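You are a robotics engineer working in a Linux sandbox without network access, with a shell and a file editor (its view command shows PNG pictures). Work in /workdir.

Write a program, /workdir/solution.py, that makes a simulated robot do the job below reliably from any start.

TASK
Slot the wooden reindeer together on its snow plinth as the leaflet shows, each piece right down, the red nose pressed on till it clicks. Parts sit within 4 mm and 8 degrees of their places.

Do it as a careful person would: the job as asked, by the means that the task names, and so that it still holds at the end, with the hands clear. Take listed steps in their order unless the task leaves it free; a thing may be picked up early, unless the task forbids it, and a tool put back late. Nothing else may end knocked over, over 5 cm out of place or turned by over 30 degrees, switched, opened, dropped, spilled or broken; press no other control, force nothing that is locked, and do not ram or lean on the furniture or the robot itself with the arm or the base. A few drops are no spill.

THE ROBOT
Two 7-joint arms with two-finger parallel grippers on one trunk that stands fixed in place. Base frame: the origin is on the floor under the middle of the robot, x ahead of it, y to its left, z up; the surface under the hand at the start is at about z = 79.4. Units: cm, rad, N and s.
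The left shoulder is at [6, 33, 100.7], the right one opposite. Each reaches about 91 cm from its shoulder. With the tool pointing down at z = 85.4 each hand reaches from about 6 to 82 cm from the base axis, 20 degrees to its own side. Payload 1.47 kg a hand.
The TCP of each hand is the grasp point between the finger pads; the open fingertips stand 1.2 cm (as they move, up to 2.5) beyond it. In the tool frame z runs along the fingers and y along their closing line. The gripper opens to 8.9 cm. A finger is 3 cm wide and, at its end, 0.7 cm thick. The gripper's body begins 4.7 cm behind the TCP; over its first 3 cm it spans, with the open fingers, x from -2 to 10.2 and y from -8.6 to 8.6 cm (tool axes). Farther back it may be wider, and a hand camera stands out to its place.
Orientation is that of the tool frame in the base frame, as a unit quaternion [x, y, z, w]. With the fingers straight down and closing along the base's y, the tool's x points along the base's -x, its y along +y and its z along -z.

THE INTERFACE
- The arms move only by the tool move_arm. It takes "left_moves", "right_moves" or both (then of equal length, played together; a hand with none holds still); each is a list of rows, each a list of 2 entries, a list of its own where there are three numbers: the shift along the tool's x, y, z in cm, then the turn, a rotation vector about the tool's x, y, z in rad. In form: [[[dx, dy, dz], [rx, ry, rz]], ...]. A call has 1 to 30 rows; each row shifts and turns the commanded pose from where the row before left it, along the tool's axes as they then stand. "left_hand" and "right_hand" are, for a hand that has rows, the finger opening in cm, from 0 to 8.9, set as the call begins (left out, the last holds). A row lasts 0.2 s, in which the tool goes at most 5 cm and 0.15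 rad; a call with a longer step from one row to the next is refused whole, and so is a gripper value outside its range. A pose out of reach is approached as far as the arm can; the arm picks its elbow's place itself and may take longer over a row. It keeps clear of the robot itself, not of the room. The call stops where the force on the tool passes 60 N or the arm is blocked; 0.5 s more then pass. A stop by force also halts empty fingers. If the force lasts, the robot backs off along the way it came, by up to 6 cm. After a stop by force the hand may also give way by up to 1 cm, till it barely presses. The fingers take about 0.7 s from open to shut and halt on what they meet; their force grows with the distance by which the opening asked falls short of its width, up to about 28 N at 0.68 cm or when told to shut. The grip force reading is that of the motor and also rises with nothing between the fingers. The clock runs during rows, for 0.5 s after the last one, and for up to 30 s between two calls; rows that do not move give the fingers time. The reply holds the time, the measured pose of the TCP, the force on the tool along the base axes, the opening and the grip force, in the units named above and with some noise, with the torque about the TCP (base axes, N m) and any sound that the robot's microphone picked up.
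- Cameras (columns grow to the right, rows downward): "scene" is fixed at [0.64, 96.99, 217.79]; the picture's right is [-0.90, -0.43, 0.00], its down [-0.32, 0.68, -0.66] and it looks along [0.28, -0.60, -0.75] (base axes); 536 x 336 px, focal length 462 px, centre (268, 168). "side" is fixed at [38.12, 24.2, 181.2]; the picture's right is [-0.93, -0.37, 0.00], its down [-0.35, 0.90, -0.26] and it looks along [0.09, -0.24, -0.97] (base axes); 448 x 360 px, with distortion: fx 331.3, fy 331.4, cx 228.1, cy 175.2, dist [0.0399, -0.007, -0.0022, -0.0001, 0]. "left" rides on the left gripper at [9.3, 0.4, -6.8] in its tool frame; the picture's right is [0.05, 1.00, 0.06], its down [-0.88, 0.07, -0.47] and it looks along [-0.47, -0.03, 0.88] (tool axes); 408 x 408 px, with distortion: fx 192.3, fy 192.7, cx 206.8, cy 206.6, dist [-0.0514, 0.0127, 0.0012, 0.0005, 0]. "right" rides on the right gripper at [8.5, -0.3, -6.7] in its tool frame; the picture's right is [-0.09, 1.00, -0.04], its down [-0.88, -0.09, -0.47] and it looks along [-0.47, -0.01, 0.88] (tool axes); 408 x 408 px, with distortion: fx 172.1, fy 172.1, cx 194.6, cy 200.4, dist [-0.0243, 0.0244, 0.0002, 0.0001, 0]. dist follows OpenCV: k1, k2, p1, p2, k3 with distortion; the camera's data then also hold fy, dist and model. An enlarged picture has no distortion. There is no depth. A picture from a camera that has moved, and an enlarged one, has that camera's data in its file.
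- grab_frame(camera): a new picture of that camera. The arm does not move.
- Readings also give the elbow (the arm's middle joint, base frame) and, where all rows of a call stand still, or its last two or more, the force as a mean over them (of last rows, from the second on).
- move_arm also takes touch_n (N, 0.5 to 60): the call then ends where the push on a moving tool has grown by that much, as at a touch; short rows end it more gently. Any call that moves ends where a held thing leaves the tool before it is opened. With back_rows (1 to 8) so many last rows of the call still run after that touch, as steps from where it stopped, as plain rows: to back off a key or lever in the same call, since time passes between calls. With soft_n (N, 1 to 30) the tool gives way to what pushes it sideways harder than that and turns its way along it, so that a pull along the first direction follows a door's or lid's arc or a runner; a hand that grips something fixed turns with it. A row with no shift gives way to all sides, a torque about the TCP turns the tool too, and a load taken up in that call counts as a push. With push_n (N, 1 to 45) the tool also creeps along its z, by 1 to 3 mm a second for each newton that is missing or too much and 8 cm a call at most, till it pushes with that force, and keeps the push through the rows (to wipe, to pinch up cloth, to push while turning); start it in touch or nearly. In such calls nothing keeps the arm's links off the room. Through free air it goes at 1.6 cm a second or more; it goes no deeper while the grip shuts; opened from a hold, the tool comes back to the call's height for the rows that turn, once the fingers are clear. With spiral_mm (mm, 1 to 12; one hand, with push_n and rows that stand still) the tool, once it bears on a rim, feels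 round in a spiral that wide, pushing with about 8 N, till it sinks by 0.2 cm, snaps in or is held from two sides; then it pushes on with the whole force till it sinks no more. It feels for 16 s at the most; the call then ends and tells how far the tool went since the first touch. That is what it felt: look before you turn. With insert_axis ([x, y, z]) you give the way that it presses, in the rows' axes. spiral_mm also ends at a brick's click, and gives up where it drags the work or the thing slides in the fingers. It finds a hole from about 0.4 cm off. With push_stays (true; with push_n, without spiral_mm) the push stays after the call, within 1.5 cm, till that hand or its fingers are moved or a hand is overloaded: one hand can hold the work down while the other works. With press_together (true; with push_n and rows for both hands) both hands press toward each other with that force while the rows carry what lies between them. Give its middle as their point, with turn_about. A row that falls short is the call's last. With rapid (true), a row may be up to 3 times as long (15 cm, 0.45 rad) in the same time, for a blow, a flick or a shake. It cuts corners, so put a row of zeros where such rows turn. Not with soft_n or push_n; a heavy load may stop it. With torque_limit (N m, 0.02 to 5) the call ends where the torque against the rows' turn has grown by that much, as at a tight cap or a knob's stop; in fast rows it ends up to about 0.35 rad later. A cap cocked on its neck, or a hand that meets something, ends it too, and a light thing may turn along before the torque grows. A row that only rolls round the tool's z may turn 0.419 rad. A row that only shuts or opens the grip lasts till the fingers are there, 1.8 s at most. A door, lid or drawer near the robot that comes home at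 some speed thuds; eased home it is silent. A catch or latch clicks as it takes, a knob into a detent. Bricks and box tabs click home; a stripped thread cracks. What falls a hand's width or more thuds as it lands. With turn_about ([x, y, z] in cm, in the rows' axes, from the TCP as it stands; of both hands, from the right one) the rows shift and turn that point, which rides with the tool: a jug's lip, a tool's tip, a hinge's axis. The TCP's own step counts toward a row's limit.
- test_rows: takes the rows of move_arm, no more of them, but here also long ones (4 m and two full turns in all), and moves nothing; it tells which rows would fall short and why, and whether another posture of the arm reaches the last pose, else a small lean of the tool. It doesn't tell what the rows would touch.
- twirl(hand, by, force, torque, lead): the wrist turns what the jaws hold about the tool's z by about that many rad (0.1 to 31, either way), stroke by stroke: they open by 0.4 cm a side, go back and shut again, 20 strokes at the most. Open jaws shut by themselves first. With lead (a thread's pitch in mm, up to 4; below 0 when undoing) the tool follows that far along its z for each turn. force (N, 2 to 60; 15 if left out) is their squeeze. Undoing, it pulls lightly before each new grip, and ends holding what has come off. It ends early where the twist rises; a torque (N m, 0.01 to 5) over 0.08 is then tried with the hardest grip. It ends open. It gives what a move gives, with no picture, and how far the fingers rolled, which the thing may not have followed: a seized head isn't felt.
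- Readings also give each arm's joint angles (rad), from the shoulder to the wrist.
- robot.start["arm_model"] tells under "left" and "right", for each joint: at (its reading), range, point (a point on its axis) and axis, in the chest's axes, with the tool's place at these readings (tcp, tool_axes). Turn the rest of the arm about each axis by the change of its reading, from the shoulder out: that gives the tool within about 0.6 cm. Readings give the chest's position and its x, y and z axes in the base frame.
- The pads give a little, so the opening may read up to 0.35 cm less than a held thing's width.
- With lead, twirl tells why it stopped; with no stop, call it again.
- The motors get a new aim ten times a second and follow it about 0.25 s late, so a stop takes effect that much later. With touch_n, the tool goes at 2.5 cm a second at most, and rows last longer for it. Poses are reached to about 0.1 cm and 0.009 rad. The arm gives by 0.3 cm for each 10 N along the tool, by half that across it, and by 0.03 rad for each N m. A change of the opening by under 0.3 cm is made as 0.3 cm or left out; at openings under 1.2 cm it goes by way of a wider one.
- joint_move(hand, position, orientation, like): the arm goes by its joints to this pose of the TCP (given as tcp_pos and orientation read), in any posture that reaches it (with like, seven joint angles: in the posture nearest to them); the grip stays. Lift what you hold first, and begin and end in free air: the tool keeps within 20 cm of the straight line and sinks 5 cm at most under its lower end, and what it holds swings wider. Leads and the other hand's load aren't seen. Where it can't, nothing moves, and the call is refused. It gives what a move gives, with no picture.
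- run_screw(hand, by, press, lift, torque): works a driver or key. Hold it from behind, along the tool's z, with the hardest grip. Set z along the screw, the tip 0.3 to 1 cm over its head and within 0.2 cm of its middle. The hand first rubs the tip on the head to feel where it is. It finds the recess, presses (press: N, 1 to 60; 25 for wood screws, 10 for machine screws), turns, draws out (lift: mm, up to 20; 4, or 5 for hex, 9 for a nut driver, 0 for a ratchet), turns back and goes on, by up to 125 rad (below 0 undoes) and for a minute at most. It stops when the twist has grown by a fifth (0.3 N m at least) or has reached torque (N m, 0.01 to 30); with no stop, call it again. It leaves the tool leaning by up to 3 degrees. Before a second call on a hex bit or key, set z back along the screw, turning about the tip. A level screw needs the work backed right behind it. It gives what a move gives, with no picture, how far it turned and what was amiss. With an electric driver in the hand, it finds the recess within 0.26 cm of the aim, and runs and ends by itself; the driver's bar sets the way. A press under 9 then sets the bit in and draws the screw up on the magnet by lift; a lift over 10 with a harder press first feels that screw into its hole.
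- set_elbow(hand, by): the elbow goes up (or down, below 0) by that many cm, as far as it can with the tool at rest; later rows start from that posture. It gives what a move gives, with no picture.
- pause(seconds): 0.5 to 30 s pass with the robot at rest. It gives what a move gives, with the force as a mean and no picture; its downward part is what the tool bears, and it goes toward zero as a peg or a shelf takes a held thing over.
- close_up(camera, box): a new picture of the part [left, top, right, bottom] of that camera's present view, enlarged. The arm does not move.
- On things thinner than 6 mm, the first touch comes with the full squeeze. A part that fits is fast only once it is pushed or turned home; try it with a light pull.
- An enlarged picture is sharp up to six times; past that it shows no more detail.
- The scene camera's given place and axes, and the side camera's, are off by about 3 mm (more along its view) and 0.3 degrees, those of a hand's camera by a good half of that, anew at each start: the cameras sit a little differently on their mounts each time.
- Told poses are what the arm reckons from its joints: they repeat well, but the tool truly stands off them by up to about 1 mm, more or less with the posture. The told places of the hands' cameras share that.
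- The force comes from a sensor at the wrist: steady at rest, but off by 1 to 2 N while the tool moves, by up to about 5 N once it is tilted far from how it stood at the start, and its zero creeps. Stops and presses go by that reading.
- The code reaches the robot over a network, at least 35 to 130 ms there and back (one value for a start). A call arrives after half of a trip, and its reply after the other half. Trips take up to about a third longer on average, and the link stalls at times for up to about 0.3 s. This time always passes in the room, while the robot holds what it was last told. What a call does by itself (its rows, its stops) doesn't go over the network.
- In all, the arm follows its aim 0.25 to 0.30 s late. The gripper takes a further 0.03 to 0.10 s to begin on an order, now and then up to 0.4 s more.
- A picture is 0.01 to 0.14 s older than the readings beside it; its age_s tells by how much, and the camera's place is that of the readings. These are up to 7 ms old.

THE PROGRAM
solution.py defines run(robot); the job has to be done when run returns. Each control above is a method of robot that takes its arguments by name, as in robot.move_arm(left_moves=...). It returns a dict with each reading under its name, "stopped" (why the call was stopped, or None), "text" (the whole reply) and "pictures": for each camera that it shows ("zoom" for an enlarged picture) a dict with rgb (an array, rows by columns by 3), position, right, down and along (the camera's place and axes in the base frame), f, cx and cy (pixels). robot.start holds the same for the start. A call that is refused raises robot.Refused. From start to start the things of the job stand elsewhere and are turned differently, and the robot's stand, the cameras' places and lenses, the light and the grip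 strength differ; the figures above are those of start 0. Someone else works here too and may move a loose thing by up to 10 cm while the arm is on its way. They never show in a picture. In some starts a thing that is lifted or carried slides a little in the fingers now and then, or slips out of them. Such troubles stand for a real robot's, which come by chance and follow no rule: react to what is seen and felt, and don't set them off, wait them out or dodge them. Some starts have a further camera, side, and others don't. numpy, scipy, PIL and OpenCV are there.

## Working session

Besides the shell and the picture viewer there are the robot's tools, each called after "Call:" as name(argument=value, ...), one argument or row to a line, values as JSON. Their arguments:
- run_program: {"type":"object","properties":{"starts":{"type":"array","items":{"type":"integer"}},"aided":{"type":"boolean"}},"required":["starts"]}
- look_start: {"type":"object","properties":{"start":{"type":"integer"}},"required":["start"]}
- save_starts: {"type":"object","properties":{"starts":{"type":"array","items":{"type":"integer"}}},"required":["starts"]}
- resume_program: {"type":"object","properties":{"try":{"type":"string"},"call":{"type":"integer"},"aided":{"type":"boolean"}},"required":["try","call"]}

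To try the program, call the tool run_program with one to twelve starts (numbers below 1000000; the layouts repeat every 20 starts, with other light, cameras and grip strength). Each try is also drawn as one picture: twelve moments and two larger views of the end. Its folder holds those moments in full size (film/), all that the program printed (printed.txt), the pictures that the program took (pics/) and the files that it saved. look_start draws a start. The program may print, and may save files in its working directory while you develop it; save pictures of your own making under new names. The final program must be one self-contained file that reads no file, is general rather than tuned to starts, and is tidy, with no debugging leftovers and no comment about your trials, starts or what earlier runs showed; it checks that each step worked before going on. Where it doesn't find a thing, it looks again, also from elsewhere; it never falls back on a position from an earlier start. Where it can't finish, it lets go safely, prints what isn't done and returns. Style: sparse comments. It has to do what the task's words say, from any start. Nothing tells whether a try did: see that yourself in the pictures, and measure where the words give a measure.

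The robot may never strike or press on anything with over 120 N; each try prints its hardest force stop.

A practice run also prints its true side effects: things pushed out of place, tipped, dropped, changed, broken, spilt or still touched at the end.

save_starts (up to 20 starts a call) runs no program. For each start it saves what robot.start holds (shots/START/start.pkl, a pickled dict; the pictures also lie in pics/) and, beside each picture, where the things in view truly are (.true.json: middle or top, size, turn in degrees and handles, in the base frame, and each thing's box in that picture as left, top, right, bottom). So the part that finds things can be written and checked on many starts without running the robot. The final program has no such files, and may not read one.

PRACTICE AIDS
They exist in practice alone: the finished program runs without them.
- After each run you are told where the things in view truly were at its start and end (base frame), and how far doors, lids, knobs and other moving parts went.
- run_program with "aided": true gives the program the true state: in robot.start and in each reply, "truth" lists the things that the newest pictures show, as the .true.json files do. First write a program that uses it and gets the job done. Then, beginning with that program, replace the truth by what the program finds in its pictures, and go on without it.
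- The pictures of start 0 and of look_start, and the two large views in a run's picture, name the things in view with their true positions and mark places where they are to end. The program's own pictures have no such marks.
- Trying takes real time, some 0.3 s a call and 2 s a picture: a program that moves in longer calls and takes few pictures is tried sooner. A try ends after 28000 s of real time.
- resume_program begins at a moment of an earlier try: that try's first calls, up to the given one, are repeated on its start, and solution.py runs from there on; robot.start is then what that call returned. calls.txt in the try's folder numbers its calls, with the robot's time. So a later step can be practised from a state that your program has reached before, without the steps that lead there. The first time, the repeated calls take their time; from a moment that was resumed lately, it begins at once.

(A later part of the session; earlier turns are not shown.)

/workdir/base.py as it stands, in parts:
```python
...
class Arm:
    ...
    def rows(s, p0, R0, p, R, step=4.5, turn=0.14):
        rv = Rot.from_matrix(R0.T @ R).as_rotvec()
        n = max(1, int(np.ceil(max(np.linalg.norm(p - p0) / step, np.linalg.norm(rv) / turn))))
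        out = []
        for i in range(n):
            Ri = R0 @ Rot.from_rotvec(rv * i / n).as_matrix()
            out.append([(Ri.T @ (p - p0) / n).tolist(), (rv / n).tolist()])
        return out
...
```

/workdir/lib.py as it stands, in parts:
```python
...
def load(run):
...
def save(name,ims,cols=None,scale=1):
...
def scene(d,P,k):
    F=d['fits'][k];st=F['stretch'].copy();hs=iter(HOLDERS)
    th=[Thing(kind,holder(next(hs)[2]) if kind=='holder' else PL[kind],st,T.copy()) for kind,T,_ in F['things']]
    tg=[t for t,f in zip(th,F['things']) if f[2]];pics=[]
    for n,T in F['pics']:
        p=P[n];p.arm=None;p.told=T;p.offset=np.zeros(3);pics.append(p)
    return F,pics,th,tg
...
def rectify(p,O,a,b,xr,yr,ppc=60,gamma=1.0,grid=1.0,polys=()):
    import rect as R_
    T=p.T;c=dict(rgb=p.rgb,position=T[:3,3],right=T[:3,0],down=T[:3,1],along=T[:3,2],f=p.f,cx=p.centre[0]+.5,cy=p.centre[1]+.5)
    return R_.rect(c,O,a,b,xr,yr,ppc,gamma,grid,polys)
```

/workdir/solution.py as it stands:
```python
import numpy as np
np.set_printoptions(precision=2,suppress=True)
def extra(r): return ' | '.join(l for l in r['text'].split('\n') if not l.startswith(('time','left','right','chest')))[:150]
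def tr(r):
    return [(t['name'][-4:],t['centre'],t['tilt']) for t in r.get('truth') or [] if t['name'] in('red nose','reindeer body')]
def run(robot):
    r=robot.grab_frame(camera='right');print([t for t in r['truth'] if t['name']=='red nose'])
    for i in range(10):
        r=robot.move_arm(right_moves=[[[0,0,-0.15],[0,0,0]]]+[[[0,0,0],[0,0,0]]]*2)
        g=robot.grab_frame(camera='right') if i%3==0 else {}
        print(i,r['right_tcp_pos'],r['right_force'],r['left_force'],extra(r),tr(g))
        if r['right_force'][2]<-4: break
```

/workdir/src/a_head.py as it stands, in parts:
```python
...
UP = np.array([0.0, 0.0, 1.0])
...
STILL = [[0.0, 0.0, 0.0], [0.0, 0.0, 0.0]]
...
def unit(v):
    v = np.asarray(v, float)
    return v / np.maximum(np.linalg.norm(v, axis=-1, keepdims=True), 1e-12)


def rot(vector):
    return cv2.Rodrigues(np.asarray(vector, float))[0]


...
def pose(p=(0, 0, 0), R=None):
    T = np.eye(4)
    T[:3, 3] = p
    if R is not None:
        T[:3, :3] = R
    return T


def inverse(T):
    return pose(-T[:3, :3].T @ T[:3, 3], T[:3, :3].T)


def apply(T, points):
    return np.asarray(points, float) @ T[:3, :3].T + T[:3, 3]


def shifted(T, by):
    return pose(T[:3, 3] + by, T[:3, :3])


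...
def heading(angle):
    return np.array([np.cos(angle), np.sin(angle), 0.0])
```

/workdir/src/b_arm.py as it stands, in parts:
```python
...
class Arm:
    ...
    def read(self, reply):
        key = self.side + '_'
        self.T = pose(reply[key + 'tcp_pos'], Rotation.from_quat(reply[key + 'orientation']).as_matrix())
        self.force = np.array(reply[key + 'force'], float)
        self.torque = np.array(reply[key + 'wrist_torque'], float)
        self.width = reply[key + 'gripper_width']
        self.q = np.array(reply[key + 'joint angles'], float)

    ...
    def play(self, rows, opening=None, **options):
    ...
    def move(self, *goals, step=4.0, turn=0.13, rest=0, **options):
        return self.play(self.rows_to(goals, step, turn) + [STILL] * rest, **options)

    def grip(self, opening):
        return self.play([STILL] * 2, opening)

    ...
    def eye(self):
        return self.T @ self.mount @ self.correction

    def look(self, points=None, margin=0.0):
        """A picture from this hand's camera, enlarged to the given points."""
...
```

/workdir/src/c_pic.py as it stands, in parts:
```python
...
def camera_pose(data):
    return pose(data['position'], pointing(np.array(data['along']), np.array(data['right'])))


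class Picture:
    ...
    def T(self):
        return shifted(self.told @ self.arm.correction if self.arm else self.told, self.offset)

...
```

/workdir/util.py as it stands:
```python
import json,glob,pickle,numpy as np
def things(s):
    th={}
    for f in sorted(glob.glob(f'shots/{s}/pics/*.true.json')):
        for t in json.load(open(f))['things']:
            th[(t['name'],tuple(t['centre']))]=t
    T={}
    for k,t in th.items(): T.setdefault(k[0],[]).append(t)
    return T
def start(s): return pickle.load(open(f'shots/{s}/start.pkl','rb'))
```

Call:
resume_program(
  try="010_start3",
  call=164,
  aided=true,
)

```text
start 3: the program ran to its end; ended at 252 s after 15 calls; force stops 0; side effects: deer body is still touched; deer nose is still touched; picture: runs/012_start3/film.png
truly, at the start (base frame, cm): pair of legs middle [64.3, 23.5, 78.8], turned 93.0 degrees; pair of legs middle [64.6, 15.8, 78.8], turned 157.0 degrees; reindeer rib middle [55.6, 26.7, 76.1], turned 95.0 degrees; reindeer rib middle [54.2, 17.4, 76.1], turned 89.0 degrees; red saddle middle [47.9, 21.8, 76.4], turned 83.0 degrees; white tail middle [42.0, -17.5, 76.0], turned 83.0 degrees; pair of ears middle [41.9, -29.8, 75.1], turned 77.0 degrees; pair of antlers middle [49.9, -26.1, 77.9], turned 83.0 degrees; reindeer body middle [59.7, -27.7, 78.8], turned -97.0 degrees; red nose middle [36.8, -12.6, 73.5], turned 140.0 degrees; reindeer board middle [53.2, -3.7, 73.7], turned -97.0 degrees; snow plinth middle [57.6, -3.3, 74.3], turned -97.0 degrees; reindeer leaflet middle [83.2, -9.9, 85.3], turned -103.0 degrees
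truly, at the end (base frame, cm): pair of legs middle [58.3, 1.4, 79.4], turned 173.0 degrees; pair of legs middle [57.0, -8.3, 79.4], turned 173.0 degrees; reindeer rib middle [55.6, 26.7, 76.1], turned 95.0 degrees; reindeer rib middle [54.2, 17.4, 76.1], turned 89.0 degrees; white tail middle [42.0, -17.5, 76.0], turned 83.0 degrees; pair of ears middle [41.9, -29.8, 75.1], turned 77.0 degrees; pair of antlers middle [49.9, -26.1, 77.9], turned 83.0 degrees; reindeer body middle [57.3, -6.3, 86.4], turned -98.0 degrees; red nose middle [56.0, -15.9, 92.2], turned -136.0 degrees; snow plinth middle [57.7, -3.3, 74.3], turned -97.0 degrees; reindeer board middle [53.3, -3.7, 73.7], turned -97.0 degrees; reindeer leaflet middle [83.2, -9.9, 85.3], turned -103.0 degrees; beeswax candle middle [73.9, -52.8, 77.6], turned -125.0 degrees
[{'name': 'red nose', 'centre': [56.3, -15.9, 91.5], 'size': [1.9, 1.9, 1.6], 'yaw': -136.0, 'tilt': 1, 'foot_top_z': [90.7, 92.3]}]
0 [56.11, -16.71, 93.44] [-1.8, -4.4, 12.6] [-2.0, 4.4, 14.0]  [('body', [57.4, -6.1, 86.4], 1), ('nose', [56.2, -16.0, 91.5], 1)]
1 [56.1, -16.7, 93.46] [-0.9, -3.9, 9.8] [-2.2, 4.2, 13.8]  []
2 [56.11, -16.69, 93.47] [-1.3, -4.1, 8.2] [-2.2, 4.4, 14.0]  []
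3 [55.98, -16.71, 93.45] [-0.4, -3.1, 4.9] [-2.3, 4.0, 13.8]  [('body', [57.4, -6.1, 86.4], 0), ('nose', [56.1, -16.0, 91.5], 1)]
4 [55.95, -16.71, 93.46] [-0.2, -3.0, 3.2] [-2.2, 3.8, 13.9]  []
5 [55.95, -16.74, 93.47] [-0.3, -2.2, 2.1] [-1.9, 3.4, 13.8]  []
6 [55.99, -16.71, 93.63] [-0.6, -2.1, -0.4] [-1.9, 3.4, 13.6]  [('body', [57.4, -6.2, 86.5], 1), ('nose', [56.1, -16.0, 91.7], 1)]
7 [55.9, -16.69, 93.75] [0.0, -1.8, -0.6] [-1.8, 3.4, 13.7]  []
8 [55.92, -16.67, 93.94] [-0.4, -1.5, -0.7] [-1.8, 3.2, 13.7]  []
9 [55.91, -16.66, 94.07] [-0.5, -0.5, 0.1] [-0.7, 1.6, 14.4]  [('body', [57.3, -6.3, 86.4], 0), ('nose', [56.0, -15.9, 92.2], 1)]
```

```bash
cd /workdir && cat > raw.py <<'E'
np.set_printoptions(precision=2,suppress=True,linewidth=200)
def extra(r): return ' | '.join(l for l in r['text'].split('\n') if not l.startswith(('time','left','right','chest')))[:150]
def tr(r,names=('red nose','reindeer body')):
    return [(t['name'][-4:],t['centre'],t['yaw'],t['tilt']) for t in r.get('truth') or [] if t['name'] in names]
def heard(arm,control,arguments,reply):
    if 'heard' in reply['text']: print('   !',arm.side,arm.force,extra(reply))
def keep(p): return p
def note(*a): print(*a)
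class RawArm(Arm):
    def __init__(s,robot,side):
        s.robot,s.side,s.clicks=robot,side,0
        r=robot.grab_frame(camera=side);s.read(r);s.lens=r['pictures'][side]
        s.mount=inverse(s.T)@camera_pose(s.lens);s.correction=np.eye(4)
def arms(robot):
    L,R=RawArm(robot,'left'),RawArm(robot,'right');L.other,R.other=R,L;return L,R
def sv(name,p): cv2.imwrite(name+'.png',p.rgb[...,::-1])
E
cat > x1.py <<'E'
def run(robot):
    L,R=arms(robot)
    nose=np.array([56.1,-15.9,92.8]);loc=apply(inverse(R.T),nose)
    T0=R.T
    R.move(shifted(T0,UP*10))
    sv('m_peg',L.look(np.array([[56.1,-15.9,90.8]]),0.5))
    z=unit(L.eye[:3,3]-R.T[:3,3]);sw=unit(np.cross(-UP,z))
    for k,a in enumerate((0.8,1.3,np.arccos(-z[2]))):
        R.move(pose(T0[:3,3]+UP*10+z*8*(k>0),rot(sw*a)@T0[:3,:3]),rest=2)
        sv('m_under%d'%k,L.look(apply(R.T,loc)[None],0.5))
E
cat src/a_head.py src/c_pic.py src/b_arm.py raw.py x1.py > solution.py
```

```text
(no output)
```

Call:
resume_program(
  try="010_start3",
  call=153,
  aided=true,
)

```text
start 3: the program crashed; ended at 221 s after 1 calls; force stops 0; side effects: deer nose is still touched; picture: runs/013_start3/film.png
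truly, at the start (base frame, cm): pair of legs middle [64.3, 23.5, 78.8], turned 93.0 degrees; pair of legs middle [64.6, 15.8, 78.8], turned 157.0 degrees; reindeer rib middle [55.6, 26.7, 76.1], turned 95.0 degrees; reindeer rib middle [54.2, 17.4, 76.1], turned 89.0 degrees; red saddle middle [47.9, 21.8, 76.4], turned 83.0 degrees; white tail middle [42.0, -17.5, 76.0], turned 83.0 degrees; pair of ears middle [41.9, -29.8, 75.1], turned 77.0 degrees; pair of antlers middle [49.9, -26.1, 77.9], turned 83.0 degrees; reindeer body middle [59.7, -27.7, 78.8], turned -97.0 degrees; red nose middle [36.8, -12.6, 73.5], turned 140.0 degrees; reindeer board middle [53.2, -3.7, 73.7], turned -97.0 degrees; snow plinth middle [57.6, -3.3, 74.3], turned -97.0 degrees; reindeer leaflet middle [83.2, -9.9, 85.3], turned -103.0 degrees
truly, at the end (base frame, cm): pair of legs middle [58.2, 1.6, 79.4], turned 173.0 degrees; pair of legs middle [57.0, -8.2, 79.4], turned 173.0 degrees; reindeer rib middle [55.6, 26.7, 76.1], turned 95.0 degrees; reindeer rib middle [54.2, 17.4, 76.1], turned 89.0 degrees; red saddle middle [47.9, 21.8, 76.4], turned 83.0 degrees; white tail middle [42.0, -17.5, 76.0], turned 83.0 degrees; pair of ears middle [41.9, -29.8, 75.1], turned 77.0 degrees; pair of antlers middle [49.9, -26.1, 77.9], turned 83.0 degrees; reindeer body middle [57.3, -6.1, 86.5], turned -97.0 degrees; red nose middle [56.1, -15.9, 92.8], turned -137.0 degrees; snow plinth middle [57.6, -3.3, 74.3], turned -97.0 degrees; reindeer board middle [53.2, -3.7, 73.7], turned -97.0 degrees; reindeer leaflet middle [83.2, -9.9, 85.3], turned -103.0 degrees; beeswax candle middle [73.9, -52.8, 77.6], turned -125.0 degrees
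Traceback (most recent call last):
  File "solution.py", line 313, in run
    L,R=arms(robot)
        ~~~~^^^^^^^
  File "solution.py", line 310, in arms
    L,R=RawArm(robot,'left'),RawArm(robot,'right');L.other,R.other=R,L;return L,R
        ~~~~~~^^^^^^^^^^^^^^
  File "solution.py", line 307, in __init__
    r=robot.grab_frame(camera=side);s.read(r);s.lens=r['pictures'][side]
                                    ~~~~~~^^^
  File "solution.py", line 215, in read
    self.T = pose(reply[key + 'tcp_pos'], Rotation.from_quat(reply[key + 'orientation']).as_matrix())
                  ~~~~~^^^^^^^^^^^^^^^^^
KeyError: 'left_tcp_pos'
```

```bash
cd /workdir && sed -i 's/r=robot.grab_frame(camera=side);s.read(r)/r=robot.grab_frame(camera=side);s.read(robot.pause(seconds=0.5))/' raw.py && cat src/a_head.py src/c_pic.py src/b_arm.py raw.py x1.py > solution.py
```

```text
(no output)
```

Call:
resume_program(
  try="010_start3",
  call=153,
  aided=true,
)

```text
start 3: the program ran to its end; ended at 231 s after 12 calls; force stops 0; side effects: deer nose is still touched; picture: runs/014_start3/film.png
truly, at the start (base frame, cm): pair of legs middle [64.3, 23.5, 78.8], turned 93.0 degrees; pair of legs middle [64.6, 15.8, 78.8], turned 157.0 degrees; reindeer rib middle [55.6, 26.7, 76.1], turned 95.0 degrees; reindeer rib middle [54.2, 17.4, 76.1], turned 89.0 degrees; red saddle middle [47.9, 21.8, 76.4], turned 83.0 degrees; white tail middle [42.0, -17.5, 76.0], turned 83.0 degrees; pair of ears middle [41.9, -29.8, 75.1], turned 77.0 degrees; pair of antlers middle [49.9, -26.1, 77.9], turned 83.0 degrees; reindeer body middle [59.7, -27.7, 78.8], turned -97.0 degrees; red nose middle [36.8, -12.6, 73.5], turned 140.0 degrees; reindeer board middle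 [53.2, -3.7, 73.7], turned -97.0 degrees; snow plinth middle [57.6, -3.3, 74.3], turned -97.0 degrees; reindeer leaflet middle [83.2, -9.9, 85.3], turned -103.0 degrees
truly, at the end (base frame, cm): pair of legs middle [58.2, 1.6, 79.4], turned 173.0 degrees; pair of legs middle [57.0, -8.2, 79.4], turned 173.0 degrees; reindeer rib middle [55.6, 26.7, 76.1], turned 95.0 degrees; reindeer rib middle [54.2, 17.4, 76.1], turned 89.0 degrees; red saddle middle [47.9, 21.8, 76.4], turned 83.0 degrees; white tail middle [42.0, -17.5, 76.0], turned 83.0 degrees; pair of ears middle [41.9, -29.8, 75.1], turned 77.0 degrees; pair of antlers middle [49.9, -26.1, 77.9], turned 83.0 degrees; reindeer body middle [57.3, -6.1, 86.5], turned -97.0 degrees; red nose middle [50.7, -8.3, 104.3], turned -145.0 degrees; snow plinth middle [57.6, -3.3, 74.3], turned -97.0 degrees; reindeer board middle [53.2, -3.7, 73.7], turned -97.0 degrees; reindeer leaflet middle [83.2, -9.9, 85.3], turned -103.0 degrees
```

```bash
cd /workdir && cat > mm.py <<'E'
import sys,glob,cv2,numpy as np
fs=sum([sorted(glob.glob(a)) for a in sys.argv[3:]],[]);cols=int(sys.argv[1]);k=float(sys.argv[2])
ims=[cv2.resize(cv2.imread(f),None,fx=k,fy=k,interpolation=cv2.INTER_AREA) for f in fs];rows=[]
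for i in range(0,len(ims),cols):
    r=ims[i:i+cols];H=max(x.shape[0] for x in r);rows.append(np.hstack([np.pad(x,((0,H-x.shape[0]),(0,3),(0,0))) for x in r]))
W=max(r.shape[1] for r in rows);cv2.imwrite('v/a.png',np.vstack([np.pad(r,((0,3),(0,W-r.shape[1]),(0,0))) for r in rows]))
E
python3 mm.py 4 0.9 'runs/014_start3/m_*.png'
```

```text
(no output)
```

View /workdir/v/a.png

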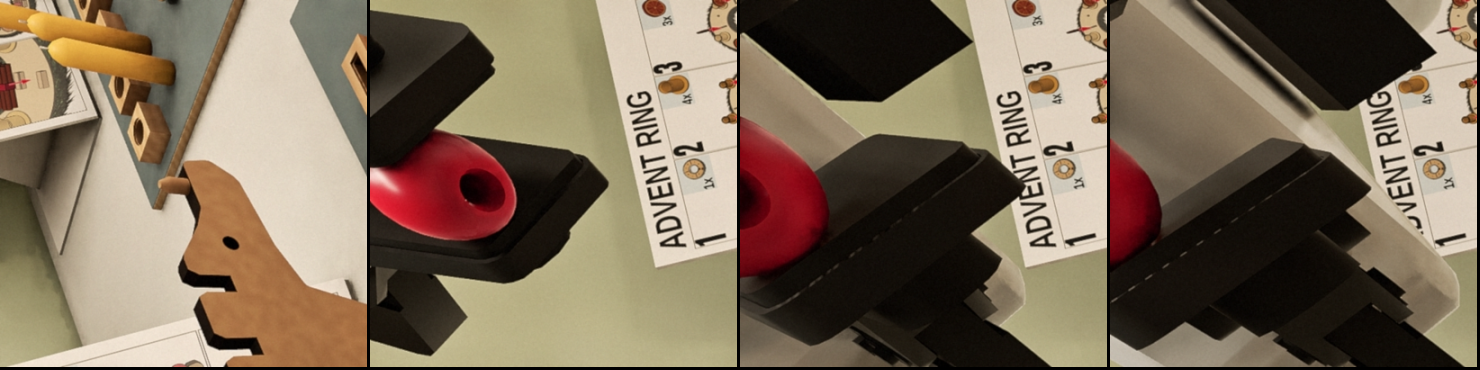

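```bash
cd /workdir && cat rect.py | head -30; cat > t5.py <<'E'
from lib import *
ims=[]
for run,k in (('010_start3',14),('010_start17',14),('010_start1',16),('010_start6',14)):
    d,P=load(run);F,pics,th,tg=scene(d,P,k)
    body=[t for t in th if t.kind=='body'][0];A=body.A
    p=pics[1]
    ims.append(rectify(p,A[:3,3],A[:3,0],A[:3,1],(10,15),(8,12.5),ppc=80,grid=0.5,polys=[np.array(BODY_OUTLINE)]))
    eye=apply(np.linalg.inv(A),p.T[:3,3]);print(eye)
    ims.append(rectify(p,apply(A,[0,0,.3*np.sign(eye[2])]),A[:3,0],A[:3,1],(10,15),(8,12.5),ppc=80,grid=0.5,polys=[np.array(BODY_OUTLINE)]))
save('v/a.png',ims[::2]+ims[1::2],4)
E
python3 t5.py
```

```text
exec(open('src/a_head.py').read())
import pickle
def proj(c,P):
    d=P-c['position'];z=d@c['along']
    return np.stack([c['cx']+c['f']*(d@c['right'])/z,c['cy']+c['f']*(d@c['down'])/z],-1)
def rect(c,O,a,b,xr,yr,ppc=40,gamma=1.0,grid=1.0,polys=()):
    xs=np.arange(xr[0],xr[1],1/ppc);ys=np.arange(yr[1],yr[0],-1/ppc)
    P=np.array(O)+xs[None,:,None]*np.array(a)+ys[:,None,None]*np.array(b)
    uv=proj(c,P).astype(np.float32)-0.5
    im=cv2.remap(c['rgb'],uv[...,0],uv[...,1],cv2.INTER_CUBIC)
    im=(255*(im/255.)**gamma).astype(np.uint8)
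    ov=im.copy()
    if grid:
      for x in np.arange(np.ceil(xr[0]/grid)*grid,xr[1],grid):
        X=int(round((x-xr[0])*ppc));cv2.line(ov,(X,0),(X,im.shape[0]),(0,255,255),1);cv2.putText(im,'%g'%x,(X+1,10),0,0.35,(0,0,255));cv2.putText(ov,'%g'%x,(X+1,10),0,0.35,(0,0,255))
      for y in np.arange(np.ceil(yr[0]/grid)*grid,yr[1],grid):
        Y=int(round((yr[1]-y)*ppc));cv2.line(ov,(0,Y),(im.shape[1],Y),(0,255,255),1);cv2.putText(im,'%g'%y,(1,Y-1),0,0.35,(0,0,255));cv2.putText(ov,'%g'%y,(1,Y-1),0,0.35,(0,0,255))
    im=cv2.addWeighted(im,0.7,ov,0.3,0)
    for p in polys:
        p=np.array(p);q=np.c_[(p[:,0]-xr[0])*ppc,(yr[1]-p[:,1])*ppc]
        cv2.polylines(im,[np.round(q*16).astype(np.int32)],True,(0,255,0),1,cv2.LINE_AA,4)
    return im
def save(name,ims,cols=None):
    cols=cols or len(ims);rows=[]
    for k in range(0,len(ims),cols):
        r=ims[k:k+cols];H=max(i.shape[0] for i in r)
        rows.append(np.hstack([np.pad(i,((0,H-i.shape[0]),(0,3),(0,0))) for i in r]))
    W=max(r.shape[1] for r in rows)
    cv2.imwrite(name,np.vstack([np.pad(r,((0,3),(0,W-r.shape[1]),(0,0))) for r in rows])[...,::-1])
def old(z):
[-6.006 23.209 18.605]
[-4.325 21.607 17.068]
[-9.41  24.891 21.411]
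[-6.484 22.973 19.422]
```

View /workdir/v/a.png

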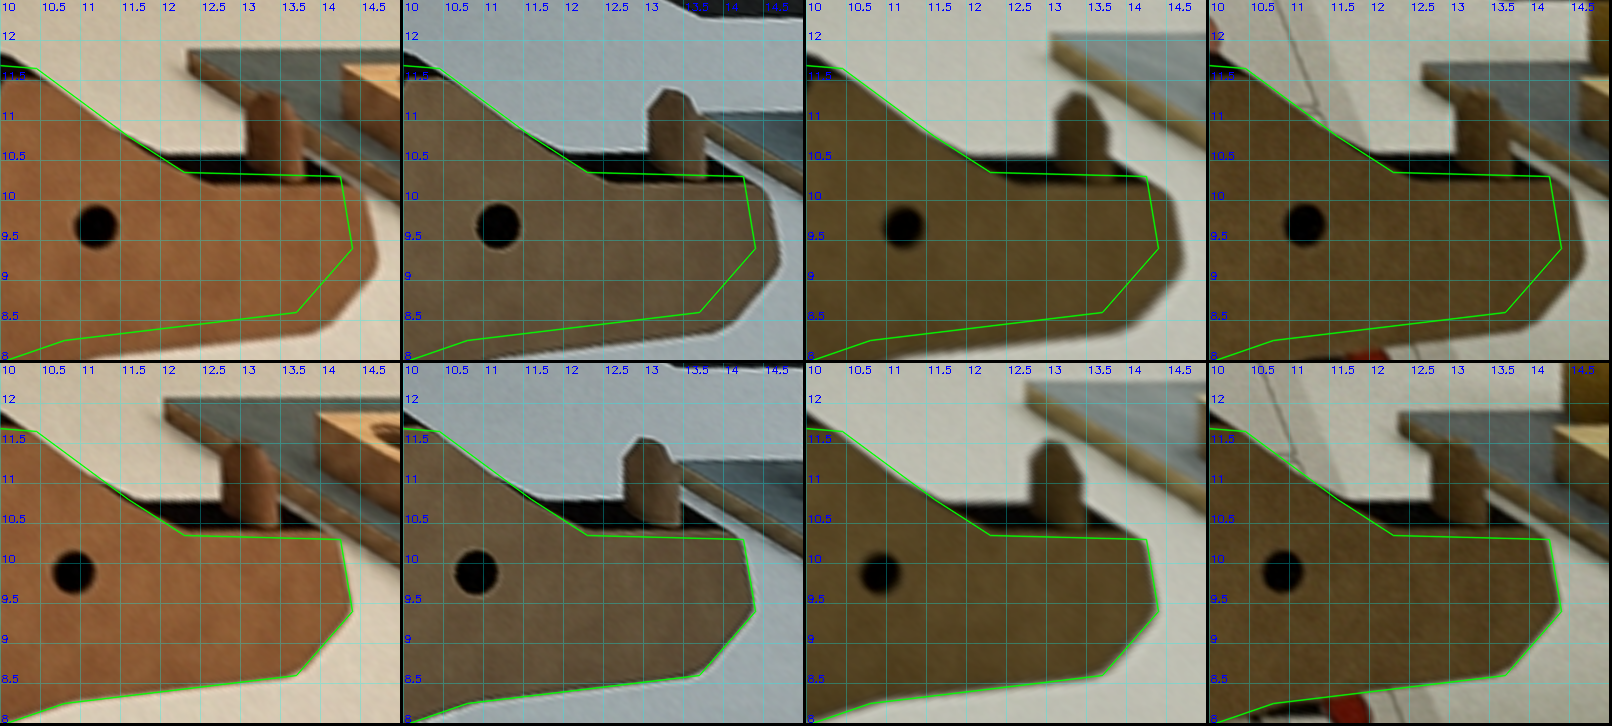

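```bash
cd /workdir && cat > x1.py <<'E'
def run(robot):
    L,R=arms(robot)
    T0=R.T;u=heading(np.radians(-97));v=np.cross(UP,u)
    for du,dv in ((.12,0),(.2,0),(.12,-.1),(.12,.1),(.2,-.1),(.05,-.15)):
        R.move(shifted(T0,UP*.8+du*u+dv*v),rest=2)
        R.move(shifted(T0,du*u+dv*v),step=.2,rest=2)
        print('at',du,dv,(R.T[:3,3]-T0[:3,3])@np.c_[u,v,UP],R.force)
        for f in (4,8,12):
            R.play([STILL]*4,push_n=f)
            print('  ',f,(R.T[:3,3]-T0[:3,3])@np.c_[u,v,UP],R.force,L.force)
            if R.clicks: return
E
cat src/a_head.py src/c_pic.py src/b_arm.py raw.py x1.py > solution.py
```

```text
(no output)
```

Call:
resume_program(
  try="010_start3",
  call=159,
  aided=true,
)

```text
start 3: the program ran to its end; ended at 275 s after 34 calls; force stops 0; side effects: deer body is still touched; deer nose is still touched; picture: runs/015_start3/film.png
truly, at the start (base frame, cm): pair of legs middle [64.3, 23.5, 78.8], turned 93.0 degrees; pair of legs middle [64.6, 15.8, 78.8], turned 157.0 degrees; reindeer rib middle [55.6, 26.7, 76.1], turned 95.0 degrees; reindeer rib middle [54.2, 17.4, 76.1], turned 89.0 degrees; red saddle middle [47.9, 21.8, 76.4], turned 83.0 degrees; white tail middle [42.0, -17.5, 76.0], turned 83.0 degrees; pair of ears middle [41.9, -29.8, 75.1], turned 77.0 degrees; pair of antlers middle [49.9, -26.1, 77.9], turned 83.0 degrees; reindeer body middle [59.7, -27.7, 78.8], turned -97.0 degrees; red nose middle [36.8, -12.6, 73.5], turned 140.0 degrees; reindeer board middle [53.2, -3.7, 73.7], turned -97.0 degrees; snow plinth middle [57.6, -3.3, 74.3], turned -97.0 degrees; reindeer leaflet middle [83.2, -9.9, 85.3], turned -103.0 degrees
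truly, at the end (base frame, cm): pair of legs middle [58.3, 1.5, 79.4], turned 173.0 degrees; pair of legs middle [57.1, -8.2, 79.4], turned 173.0 degrees; reindeer rib middle [55.6, 26.7, 76.1], turned 95.0 degrees; reindeer rib middle [54.2, 17.4, 76.1], turned 89.0 degrees; red saddle middle [47.9, 21.8, 76.4], turned 83.0 degrees; white tail middle [42.0, -17.5, 76.0], turned 83.0 degrees; pair of ears middle [41.9, -29.9, 75.1], turned 77.0 degrees; pair of antlers middle [49.9, -26.1, 77.9], turned 83.0 degrees; reindeer body middle [57.3, -6.1, 86.4], turned -98.0 degrees; red nose middle [56.0, -16.0, 91.5], turned -137.0 degrees; snow plinth middle [57.7, -3.4, 74.3], turned -97.0 degrees; reindeer board middle [53.3, -3.7, 73.7], turned -97.0 degrees; reindeer leaflet middle [83.2, -9.9, 85.3], turned -103.0 degrees; beeswax candle middle [73.9, -52.8, 77.6], turned -125.0 degrees
at 0.12 0 [ 0.11 -0.05  0.03] [-0.7 -0.5 -0.3]
   4 [ 0.07  0.02 -0.05] [-1.4 -1.4  4.3] [-1.4  2.5 12. ]
   8 [ 0.01  0.07 -0.1 ] [-2.  -2.2  8.1] [-1.3  2.6 12. ]
   12 [ 0.03  0.09 -0.13] [-2.1 -2.5 11.4] [-1.1  2.7 11.9]
at 0.2 0 [ 0.22 -0.01  0.  ] [-0.5  0.4 -0.3]
   4 [ 0.17  0.   -0.08] [-0.8 -0.2  4.4] [-1.2  1.2 11.7]
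   8 [ 0.13  0.03 -0.1 ] [-1.2 -0.7  8. ] [-0.8  1.6 11.8]
   12 [ 0.06  0.13 -0.11] [-2.1 -1.9 13.2] [-0.5  1.9 11.7]
at 0.12 -0.1 [ 0.13 -0.21 -0.03] [ 0.1 -0.6  0.2]
   4 [ 0.07 -0.16 -0.08] [-0.4 -1.1  4.5] [-0.6  1.8 12. ]
   8 [ 0.06 -0.13 -0.09] [-0.7 -1.4  7.8] [-0.6  2.3 12. ]
   12 [ 0.05 -0.08 -0.11] [-1.5 -2.4 11.6] [-0.4  2.3 11.9]
at 0.12 0.1 [0.15 0.13 0.01] [-0.7 -0.3 -0.6]
   4 [ 0.08  0.13 -0.08] [-1.7 -0.7  4.5] [ 0.   1.5 11.9]
   8 [ 0.05  0.14 -0.1 ] [-1.7 -1.1  7.8] [-0.2  2.  12.2]
   12 [ 0.02  0.21 -0.1 ] [-2.5 -2.2 11.6] [ 0.1  2.2 12.1]
at 0.2 -0.1 [ 0.2  -0.1  -0.02] [-0.1  0.2 -0.3]
   4 [ 0.15 -0.1  -0.08] [-0.5 -0.1  4.4] [-0.1  0.4 11.4]
   8 [ 0.1  -0.09 -0.1 ] [-0.8 -0.4  7.4] [-0.1  0.7 11.7]
   12 [ 0.04  0.01 -0.1 ] [-1.4 -0.7 11.2] [-0.1  1.3 11.5]
at 0.05 -0.15 [ 0.09 -0.17  0.01] [-0.4 -0.7 -0.4]
   4 [ 0.04 -0.09 -0.08] [-0.9 -1.6  4.7] [ 0.   1.5 11.7]
   8 [ 0.05 -0.09 -0.09] [-0.8 -2.5  8.4] [-0.1  1.8 11.7]
   12 [ 0.03 -0.05 -0.11] [-1.6 -3.2 12. ] [ 0.1  2.  11.7]
```

```bash
cd /workdir && cat > x1.py <<'E'
def run(robot):
    L,R=arms(robot)
    u=heading(np.radians(-97));v=np.cross(UP,u)
    T0=shifted(R.T,.18*u-.08*v);c=apply(T0,[0.78,0,1.9]);print(c,tr(robot.grab_frame(camera='right')))
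    for a in (10,20,30,40,-15,-30,-45):
        T=pose(c,rot(UP*np.radians(a)))@pose(-c)@T0
        R.move(shifted(R.T,UP*.6),shifted(T,UP*.5),rest=2)
        R.move(T,step=.2,rest=2)
        print('at',a,R.force,tr(robot.grab_frame(camera='right')))
        for f in (5,12):
            R.play([STILL]*4,push_n=f)
            print('  ',f,(R.T[:3,3]-T[:3,3])@np.c_[u,v,UP],R.force,L.force)
            if R.clicks: return
E
cat src/a_head.py src/c_pic.py src/b_arm.py raw.py x1.py > solution.py; grep -n "nose" runs/009_start{1,5}/notes.txt | cut -c1-220 | head -20
```

```text
runs/009_start1/notes.txt:20:  59.7 found nose 0.89 [  5.34 -13.3    0.11   0.     0.   104.25]
runs/009_start1/notes.txt:59: 201.0 plan nose right 0.33 0.0 tip [0.   0.   0.18] [ 0.  0. -1.] 0.53 1.08 [0. 1. 0.] [ 0.  0. -1.] [0.24 0.97 0.  ] [-0.01  0.   -1.  ]
runs/009_start1/notes.txt:63: 219.5 confirm nose #14 0.96 [48] [-0.01  0.04 -0.03  0.    0.    0.  ]
runs/009_start1/notes.txt:66: 237.1 measure nose #15 [('nose', 34, 0.85), ('body', 75, 0.95), ('nose', 14, 0.7), ('body', 161, 0.96)] [ 0.05 -0.02 -0.12  0.    0.   -0.  ] [array([0.08, 0.  , 0.06, 0.03, 0.07, 0.03])] [-
runs/009_start1/notes.txt:67: 238.9 measure nose #16 [('nose', 34, 0.79), ('body', 68, 0.96), ('nose', 15, 0.7), ('body', 161, 0.96)] [ 0.03 -0.03  0.   -0.   -0.    0.  ] [array([ 0.03,  0.01,  0.02, -0.03,  0.02,  0.03
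runs/009_start1/notes.txt:70: 243.5 measure nose #17 [('nose', 32, 0.88), ('body', 56, 0.95), ('nose', 15, 0.65), ('body', 132, 0.98)] [-0.02 -0.01 -0.01  0.    0.    0.  ] [array([-0.13,  0.01, -0.02, -0.04,  0.37,  0.0
runs/009_start1/notes.txt:72: 245.6 measure nose #18 [('nose', 34, 0.79), ('body', 57, 0.95), ('nose', 15, 0.75), ('body', 135, 0.96)] [ 0.03  0.02 -0.01 -0.    0.    0.  ] [array([-0.07,  0.01,  0.  , -0.06,  0.49,  0.0
runs/009_start1/notes.txt:75: 247.5 measure nose #19 [('nose', 34, 0.85), ('body', 59, 0.95), ('nose', 15, 0.75), ('body', 138, 0.87)] [-0.01  0.04  0.   -0.    0.    0.  ] [array([-0.05,  0.  , -0.01, -0.07,  0.43, -0.1
runs/009_start1/notes.txt:78: 249.5 measure nose #20 [('nose', 28, 0.93), ('body', 60, 0.88), ('nose', 12, 0.4), ('body', 125, 0.49)] [-0.01 -0.04 -0.01  0.    0.    0.  ] [array([-0.05, -0.  , -0.11, -0.01,  0.53,  0.03
runs/009_start1/notes.txt:81: 251.6 measure nose #21 [('nose', 27, 0.85), ('body', 90, 0.64), ('nose', 6, 0.2), ('body', 108, 0.42)] [-0.01  0.03  0.07  0.    0.    0.  ] [array([-0.02, -0.01, -0.16,  0.08,  0.78,  0.21]
runs/009_start1/notes.txt:85: 253.7 measure nose #22 [('body', 88, 0.18), ('body', 115, 0.0)] [ 0.  0.  0. -0. -0. -0.] [array([-0.03,  0.2 , -0.  , -0.51, -0.07,  0.51])] [-0.01  0.    0.  ] [-0. -0.  0.]
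runs/009_start1/notes.txt:89: 255.7 measure nose #23 [('body', 132, 0.39), ('body', 106, 0.16)] [ 0.  0.  0.  0.  0. -0.] [array([ 0.13, -0.16,  0.  , -0.47,  0.35,  0.12])] [ 0.  0. -0.] [0.13 0.08 0.02]
runs/009_start1/notes.txt:92: 259.1 measure nose #24 [('nose', 29, 0.0), ('body', 66, 0.0), ('nose', 27, 0.0), ('body', 133, 0.11)] [-0.02  0.   -0.   -0.   -0.    0.  ] [array([-0.04,  0.04,  0.  , -0.09, -0.12,  0.07])
runs/009_start1/notes.txt:93: 259.1 SEATED nose [-0.16  0.08 -5.15 -2.41 -1.28 -1.14]
runs/009_start5/notes.txt:20:  47.5 found nose 0.81 [ 11.91 -17.93  -0.08   0.     0.    98.5 ]
runs/009_start5/notes.txt:60: 198.1 plan nose right 0.63 0.0 tip [0.   0.   0.24] [ 0.  0. -1.] 0.39 1.07 [0. 1. 0.] [ 0.  0. -1.] [0.14 0.99 0.  ] [ 0.  0. -1.]
runs/009_start5/notes.txt:63: 211.9 confirm nose #14 0.96 [48] [ 0.02 -0.26  0.04  0.    0.    0.  ]
runs/009_start5/notes.txt:67: 229.7 measure nose #15 [('nose', 34, 0.88), ('body', 74, 0.95), ('nose', 14, 0.7), ('body', 158, 0.96)] [ 0.02 -0.07 -0.01  0.    0.   -0.  ] [array([ 0.06, -0.01,  0.06, -0.13,  0.18,  0.01
runs/009_start5/notes.txt:68: 231.6 measure nose #16 [('nose', 32, 0.88), ('body', 66, 0.95), ('nose', 14, 0.7), ('body', 155, 0.95)] [-0.03 -0.01  0.02 -0.    0.   -0.  ] [array([ 0.01, -0.03,  0.03, -0.06,  0.09,  0.02
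runs/009_start5/notes.txt:71: 236.3 measure nose #17 [('nose', 32, 0.88), ('body', 57, 0.95), ('nose', 14, 0.7), ('body', 133, 0.98)] [ 0.   -0.01 -0.02  0.    0.    0.  ] [array([-0.12,  0.01, -0.  , -0.14,  0.27,  0.02
```

Call:
resume_program(
  try="010_start3",
  call=159,
  aided=true,
)

```text
start 3: the program ran to its end; ended at 277 s after 40 calls; force stops 0; side effects: deer body is still touched; deer nose is still touched; picture: runs/016_start3/film.png
truly, at the start (base frame, cm): pair of legs middle [64.3, 23.5, 78.8], turned 93.0 degrees; pair of legs middle [64.6, 15.8, 78.8], turned 157.0 degrees; reindeer rib middle [55.6, 26.7, 76.1], turned 95.0 degrees; reindeer rib middle [54.2, 17.4, 76.1], turned 89.0 degrees; red saddle middle [47.9, 21.8, 76.4], turned 83.0 degrees; white tail middle [42.0, -17.5, 76.0], turned 83.0 degrees; pair of ears middle [41.9, -29.8, 75.1], turned 77.0 degrees; pair of antlers middle [49.9, -26.1, 77.9], turned 83.0 degrees; reindeer body middle [59.7, -27.7, 78.8], turned -97.0 degrees; red nose middle [36.8, -12.6, 73.5], turned 140.0 degrees; reindeer board middle [53.2, -3.7, 73.7], turned -97.0 degrees; snow plinth middle [57.6, -3.3, 74.3], turned -97.0 degrees; reindeer leaflet middle [83.2, -9.9, 85.3], turned -103.0 degrees
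truly, at the end (base frame, cm): pair of legs middle [58.3, 1.5, 79.4], turned 173.0 degrees; pair of legs middle [57.1, -8.3, 79.4], turned 173.0 degrees; reindeer rib middle [55.6, 26.7, 76.1], turned 95.0 degrees; reindeer rib middle [54.2, 17.4, 76.1], turned 89.0 degrees; red saddle middle [47.9, 21.8, 76.4], turned 83.0 degrees; white tail middle [42.0, -17.5, 76.0], turned 83.0 degrees; pair of ears middle [41.9, -29.9, 75.1], turned 77.0 degrees; pair of antlers middle [49.9, -26.1, 77.9], turned 83.0 degrees; reindeer body middle [57.4, -6.2, 86.4], turned -97.0 degrees; red nose middle [56.1, -16.1, 91.5], turned 178.0 degrees; snow plinth middle [57.7, -3.4, 74.3], turned -97.0 degrees; reindeer board middle [53.2, -3.7, 73.7], turned -97.0 degrees; reindeer leaflet middle [83.2, -9.9, 85.3], turned -103.0 degrees; beeswax candle middle [73.9, -52.8, 77.6], turned -125.0 degrees
[ 55.98 -16.1   91.67] [('body', [57.3, -6.1, 86.5], -97.0, 0), ('nose', [56.1, -15.9, 91.6], -137.0, 1)]
at 10 [-0.3  0.1 -0.1] [('body', [57.3, -6.2, 86.4], -98.0, 0), ('nose', [56.0, -16.1, 91.6], -127.0, 1)]
   5 [-0.09  0.   -0.07] [-1.2 -0.8  5.9] [-1.4  1.8 12.1]
   12 [-0.13  0.06 -0.12] [-1.8 -2.  12.9] [-1.   2.2 12.2]
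at 20 [-0.1  0.   2.2] [('body', [57.2, -6.2, 86.4], -98.0, 0), ('nose', [55.9, -16.2, 91.6], -117.0, 1)]
   5 [ 0.   -0.04 -0.07] [-0.5 -0.4  5.2] [-1.1  1.3 12. ]
   12 [-0.06  0.   -0.11] [-1.  -0.5 11.8] [-0.7  1.6 12. ]
at 30 [-0.3  0.1  2.1] [('body', [57.3, -6.2, 86.4], -98.0, 0), ('nose', [55.9, -16.2, 91.5], -107.0, 0)]
   5 [ 0.   -0.03 -0.08] [-0.6 -0.1  5.1] [-0.6  0.9 12. ]
   12 [-0.09  0.02 -0.1 ] [-0.9 -0.9 11.7] [-0.6  1.7 12.2]
at 40 [-0.7 -0.1  2.4] [('body', [57.3, -6.2, 86.4], -98.0, 0), ('nose', [56.0, -16.2, 91.5], -97.0, 0)]
   5 [ 0.01  0.03 -0.07] [-0.8 -0.2  5.4] [-0.7  0.8 11.5]
   12 [-0.04  0.05 -0.12] [-1.2 -0.5 11.9] [-0.5  1.5 11.5]
at -15 [-0.3 -0.1  2.4] [('body', [57.3, -6.3, 86.4], -98.0, 0), ('nose', [55.9, -16.2, 91.5], -152.0, 0)]
   5 [ 0.04  0.   -0.07] [-0.8 -0.2  5.5] [-0.9  1.2 12.5]
   12 [-0.04  0.08 -0.11] [-1.3 -0.8 12. ] [-0.9  2.  12.7]
at -30 [0.1 0.8 2.7] [('body', [57.3, -6.3, 86.4], -98.0, 0), ('nose', [55.9, -16.2, 91.5], -167.0, 0)]
   5 [ 0.   -0.01 -0.07] [-0.7  0.   4.5] [-0.3  0.8 12.8]
   12 [-0.05  0.05 -0.11] [-1.3 -0.1 11.6] [-0.1  1.2 12.8]
at -45 [-0.4  0.1  0.3] [('body', [57.3, -6.3, 86.4], -98.0, 0), ('nose', [55.9, -16.1, 91.6], 178.0, 0)]
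   5 [-0.03 -0.01 -0.08] [-0.4  0.   5.1] [-0.3  0.8 12.7]
   12 [-0.09  0.1  -0.11] [-1.9 -1.2 11.7] [-0.1  1.6 12.7]
```

```bash
cd /workdir && cat > x1.py <<'E'
def run(robot):
    L,R=arms(robot)
    g=tr(robot.grab_frame(camera='right'));print(g)
    u=heading(np.radians(g[0][2]));v=np.cross(UP,u)
    T0=shifted(R.T,(.18*u-.08*v)*(g[0][2]>-100))
    R.move(shifted(T0,UP*.6),T0,step=.2,rest=2)
    for i in range(22):
        r=R.play([[[0,0,.06],[0,0,0]],STILL,STILL])
        print(i,(R.T[:3,3]-T0[:3,3])@np.c_[u,v,UP],R.force,L.force[2])
        if R.clicks: break
    print(tr(robot.grab_frame(camera='right')))
    if R.clicks: return
    R.move(shifted(R.T,UP*.6));R.grip(2.8);R.move(shifted(R.T,UP*4));R.grip(0)
    c=np.array(tr(robot.grab_frame(camera='right'))[1][1])
    T=pose(c+UP*3.3,R.T[:3,:3])
    R.move(shifted(T,UP),rest=2);R.move(shifted(T,-.4*UP),step=.2,touch_n=3)
    for f in (10,20,25,30,36,42):
        L.play([STILL]*4,push_n=max(12,f),push_stays=True)
        R.play([STILL]*5,push_n=f)
        print(f,(R.T[:3,3]-T[:3,3])@np.c_[u,v,UP],R.force,L.force,tr(robot.grab_frame(camera='right')))
        if R.clicks: return
E
cat src/a_head.py src/c_pic.py src/b_arm.py raw.py x1.py > solution.py; grep -E " 24[4-8]\." runs/010_start1/calls.txt
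```

```text
164 245.0 s move_arm
165 246.4 s move_arm
166 248.1 s move_arm
```

Call:
resume_program(
  try="010_start3",
  call=159,
  aided=true,
)

```text
start 3: the program ran to its end; ended at 290 s after 54 calls; force stops 0; side effects: deer body is still touched; deer nose is still touched; picture: runs/017_start3/film.png
truly, at the start (base frame, cm): pair of legs middle [64.3, 23.5, 78.8], turned 93.0 degrees; pair of legs middle [64.6, 15.8, 78.8], turned 157.0 degrees; reindeer rib middle [55.6, 26.7, 76.1], turned 95.0 degrees; reindeer rib middle [54.2, 17.4, 76.1], turned 89.0 degrees; red saddle middle [47.9, 21.8, 76.4], turned 83.0 degrees; white tail middle [42.0, -17.5, 76.0], turned 83.0 degrees; pair of ears middle [41.9, -29.8, 75.1], turned 77.0 degrees; pair of antlers middle [49.9, -26.1, 77.9], turned 83.0 degrees; reindeer body middle [59.7, -27.7, 78.8], turned -97.0 degrees; red nose middle [36.8, -12.6, 73.5], turned 140.0 degrees; reindeer board middle [53.2, -3.7, 73.7], turned -97.0 degrees; snow plinth middle [57.6, -3.3, 74.3], turned -97.0 degrees; reindeer leaflet middle [83.2, -9.9, 85.3], turned -103.0 degrees
truly, at the end (base frame, cm): pair of legs middle [58.6, 1.4, 79.4], turned 172.0 degrees; pair of legs middle [57.3, -8.3, 79.3], turned 173.0 degrees; reindeer rib middle [55.6, 26.7, 76.1], turned 95.0 degrees; reindeer rib middle [54.2, 17.4, 76.1], turned 89.0 degrees; red saddle middle [47.9, 21.8, 76.4], turned 83.0 degrees; white tail middle [42.0, -17.5, 76.0], turned 83.0 degrees; pair of ears middle [41.9, -29.9, 75.1], turned 77.0 degrees; pair of antlers middle [50.0, -26.1, 77.9], turned 83.0 degrees; reindeer body middle [57.7, -6.3, 86.4], turned -98.0 degrees; red nose middle [56.5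, -16.2, 91.4], turned -136.0 degrees; snow plinth middle [57.8, -3.4, 74.3], turned -97.0 degrees; reindeer board middle [53.3, -3.7, 73.7], turned -97.0 degrees; reindeer leaflet middle [83.2, -9.9, 85.3], turned -103.0 degrees; beeswax candle middle [73.9, -52.8, 77.6], turned -125.0 degrees
[('body', [57.3, -6.1, 86.5], -97.0, 0), ('nose', [56.1, -15.9, 91.6], -137.0, 1)]
0 [-0.02 -0.07 -0.04] [-0.2  0.   1.1] 11.8
1 [-0.06 -0.01 -0.04] [-0.7 -0.1  1.8] 11.8
2 [-0.07 -0.03 -0.05] [-0.7 -0.2  3.6] 11.7
3 [-0.08 -0.03 -0.05] [-0.7 -0.2  3.4] 11.7
4 [-0.1  -0.02 -0.06] [-0.8 -0.4  5.2] 11.9
5 [-0.1  -0.02 -0.06] [-0.8 -0.5  5.2] 11.8
6 [-0.12  0.01 -0.08] [-1.2 -0.8  6.8] 11.6
7 [-0.12  0.02 -0.08] [-1.1 -0.8  6.9] 11.6
8 [-0.11  0.01 -0.09] [-0.9 -0.8  8.6] 11.7
9 [-0.11  0.01 -0.09] [-0.8 -0.8  8.4] 11.7
10 [-0.11  0.02 -0.09] [-1.1 -1.2 10.3] 11.6
11 [-0.12  0.05 -0.11] [-1.5 -1.7 12. ] 11.5
12 [-0.12  0.08 -0.11] [-1.6 -1.9 12.3] 11.5
13 [-0.12  0.12 -0.12] [-1.9 -2.2 13.7] 11.5
14 [-0.12  0.12 -0.12] [-2.1 -2.1 13.6] 11.4
15 [-0.17  0.15 -0.14] [-2.  -3.2 15.3] 11.6
16 [-0.18  0.14 -0.14] [-1.8 -3.3 15.4] 11.6
17 [-0.16  0.15 -0.2 ] [-1.8 -2.4 15.7] 11.5
18 [-0.16  0.15 -0.2 ] [-1.9 -2.3 15.7] 11.5
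19 [-0.17  0.12 -0.27] [-1.4 -2.6 15.7] 11.4
20 [-0.16  0.14 -0.34] [-1.9 -2.1 15.9] 11.4
21 [-0.18  0.11 -0.41] [-1.3 -2.3 15.9] 11.4
[('body', [57.4, -6.1, 86.4], -97.0, 0), ('nose', [56.1, -16.0, 91.5], -135.0, 0)]
10 [-0.12  0.08 -0.1 ] [-1.  -1.4  9.8] [-0.8  2.2 11.8] [('body', [57.4, -6.1, 86.4], -97.0, 0), ('nose', [56.2, -16.0, 91.5], -135.0, 1)]
20 [-0.13  0.15 -0.12] [-2.1 -3.6 19.3] [-1.3  4.9 19.1] [('body', [57.4, -6.2, 86.4], -97.0, 1), ('nose', [56.2, -16.0, 91.5], -135.0, 1)]
25 [-0.08  0.22 -0.2 ] [-1.5 -4.2 24.1] [-3.   6.7 25. ] [('body', [57.5, -6.2, 86.4], -98.0, 1), ('nose', [56.3, -16.1, 91.4], -135.0, 4)]
30 [-0.11  0.28 -0.24] [-2.1 -5.4 29.5] [-2.9  7.9 28.9] [('body', [57.6, -6.2, 86.4], -98.0, 2), ('nose', [56.3, -16.1, 91.4], -136.0, 5)]
36 [-0.11  0.32 -0.26] [-2.3 -7.3 34.9] [-4.1 10.6 34.7] [('body', [57.6, -6.3, 86.4], -98.0, 2), ('nose', [56.4, -16.1, 91.4], -136.0, 5)]
42 [-0.09  0.45 -0.27] [-4.  -9.5 41.3] [-4.8 12.2 40.3] [('body', [57.7, -6.3, 86.4], -98.0, 2), ('nose', [56.5, -16.2, 91.4], -136.0, 5)]
```

Call:
resume_program(
  try="010_start1",
  call=165,
  aided=true,
)

```text
start 1: the program ran to its end; ended at 260 s after 14 calls; force stops 0; side effects: deer body is still touched; deer nose is still touched; picture: runs/018_start1/film.png
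truly, at the start (base frame, cm): pair of legs middle [68.8, 27.5, 78.1], turned 6.0 degrees; pair of legs middle [65.3, 14.4, 78.1], turned 20.0 degrees; reindeer rib middle [57.5, 29.1, 75.3], turned 68.0 degrees; reindeer rib middle [56.3, 16.7, 75.3], turned 76.0 degrees; red saddle middle [48.8, 24.6, 75.6], turned 76.0 degrees; white tail middle [37.8, -14.8, 75.2], turned 76.0 degrees; pair of ears middle [36.3, -27.3, 74.3], turned 82.0 degrees; pair of antlers middle [46.8, -24.3, 77.1], turned 77.0 degrees; reindeer body middle [54.7, -27.4, 78.1], turned -104.0 degrees; red nose middle [41.3, -4.1, 73.5], turned -19.0 degrees; reindeer leaflet middle [82.1, -14.4, 84.7], turned -121.0 degrees; snow plinth middle [55.6, -2.2, 73.5], turned -104.0 degrees; reindeer board middle [51.1, -2.1, 72.9], turned -104.0 degrees; brass candle cup middle [55.6, -53.4, 74.2], turned -157.0 degrees; beeswax candle middle [66.6, -59.5, 77.1], turned -157.0 degrees; brass candle cup middle [59.3, -61.8, 74.2], turned -91.0 degrees
truly, at the end (base frame, cm): pair of legs middle [57.0, 2.9, 78.7], turned -14.0 degrees; pair of legs middle [54.5, -6.9, 78.7], turned -14.0 degrees; reindeer rib middle [57.5, 29.1, 75.3], turned 68.0 degrees; reindeer rib middle [56.3, 16.7, 75.3], turned 76.0 degrees; red saddle middle [48.8, 24.6, 75.6], turned 76.0 degrees; white tail middle [37.8, -14.8, 75.2], turned 76.0 degrees; pair of ears middle [36.3, -27.3, 74.3], turned 82.0 degrees; pair of antlers middle [46.8, -24.3, 77.1], turned 77.0 degrees; reindeer body middle [55.1, -4.8, 85.9], turned -104.0 degrees; red nose middle [52.6, -14.8, 91.0], turned -9.0 degrees; snow plinth middle [55.7, -2.0, 73.5], turned -104.0 degrees; reindeer board middle [51.1, -2.1, 72.9], turned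 -104.0 degrees; reindeer leaflet middle [82.1, -14.4, 84.7], turned -121.0 degrees; brass candle cup middle [55.6, -53.4, 74.2], turned -157.0 degrees
[('body', [55.0, -4.8, 85.9], -104.0, 1), ('nose', [52.5, -14.8, 91.1], -9.0, 0)]
0 [-0.    0.01  0.  ] [-0.5 -2.   0.2] 12.4
1 [-0.01  0.05 -0.05] [-0.9 -2.3  1.7] 12.0
2 [-0.01  0.04 -0.06] [-0.8 -2.   2.4] 13.0
3 [-0.    0.02 -0.07] [-1.  -2.1  4.2] 12.5
4 [-0.    0.02 -0.07] [-0.8 -2.1  4.1] 12.5
5 [-0.01  0.04 -0.08] [-1.3 -2.6  6.1] 12.4
   ! right [-1.5 -3.1  6.7] heard: snap
6 [-0.01  0.06 -0.16] [-1.5 -3.1  6.7] 12.4
[('body', [55.1, -4.8, 85.9], -104.0, 0), ('nose', [52.6, -14.8, 91.0], -9.0, 0)]
```

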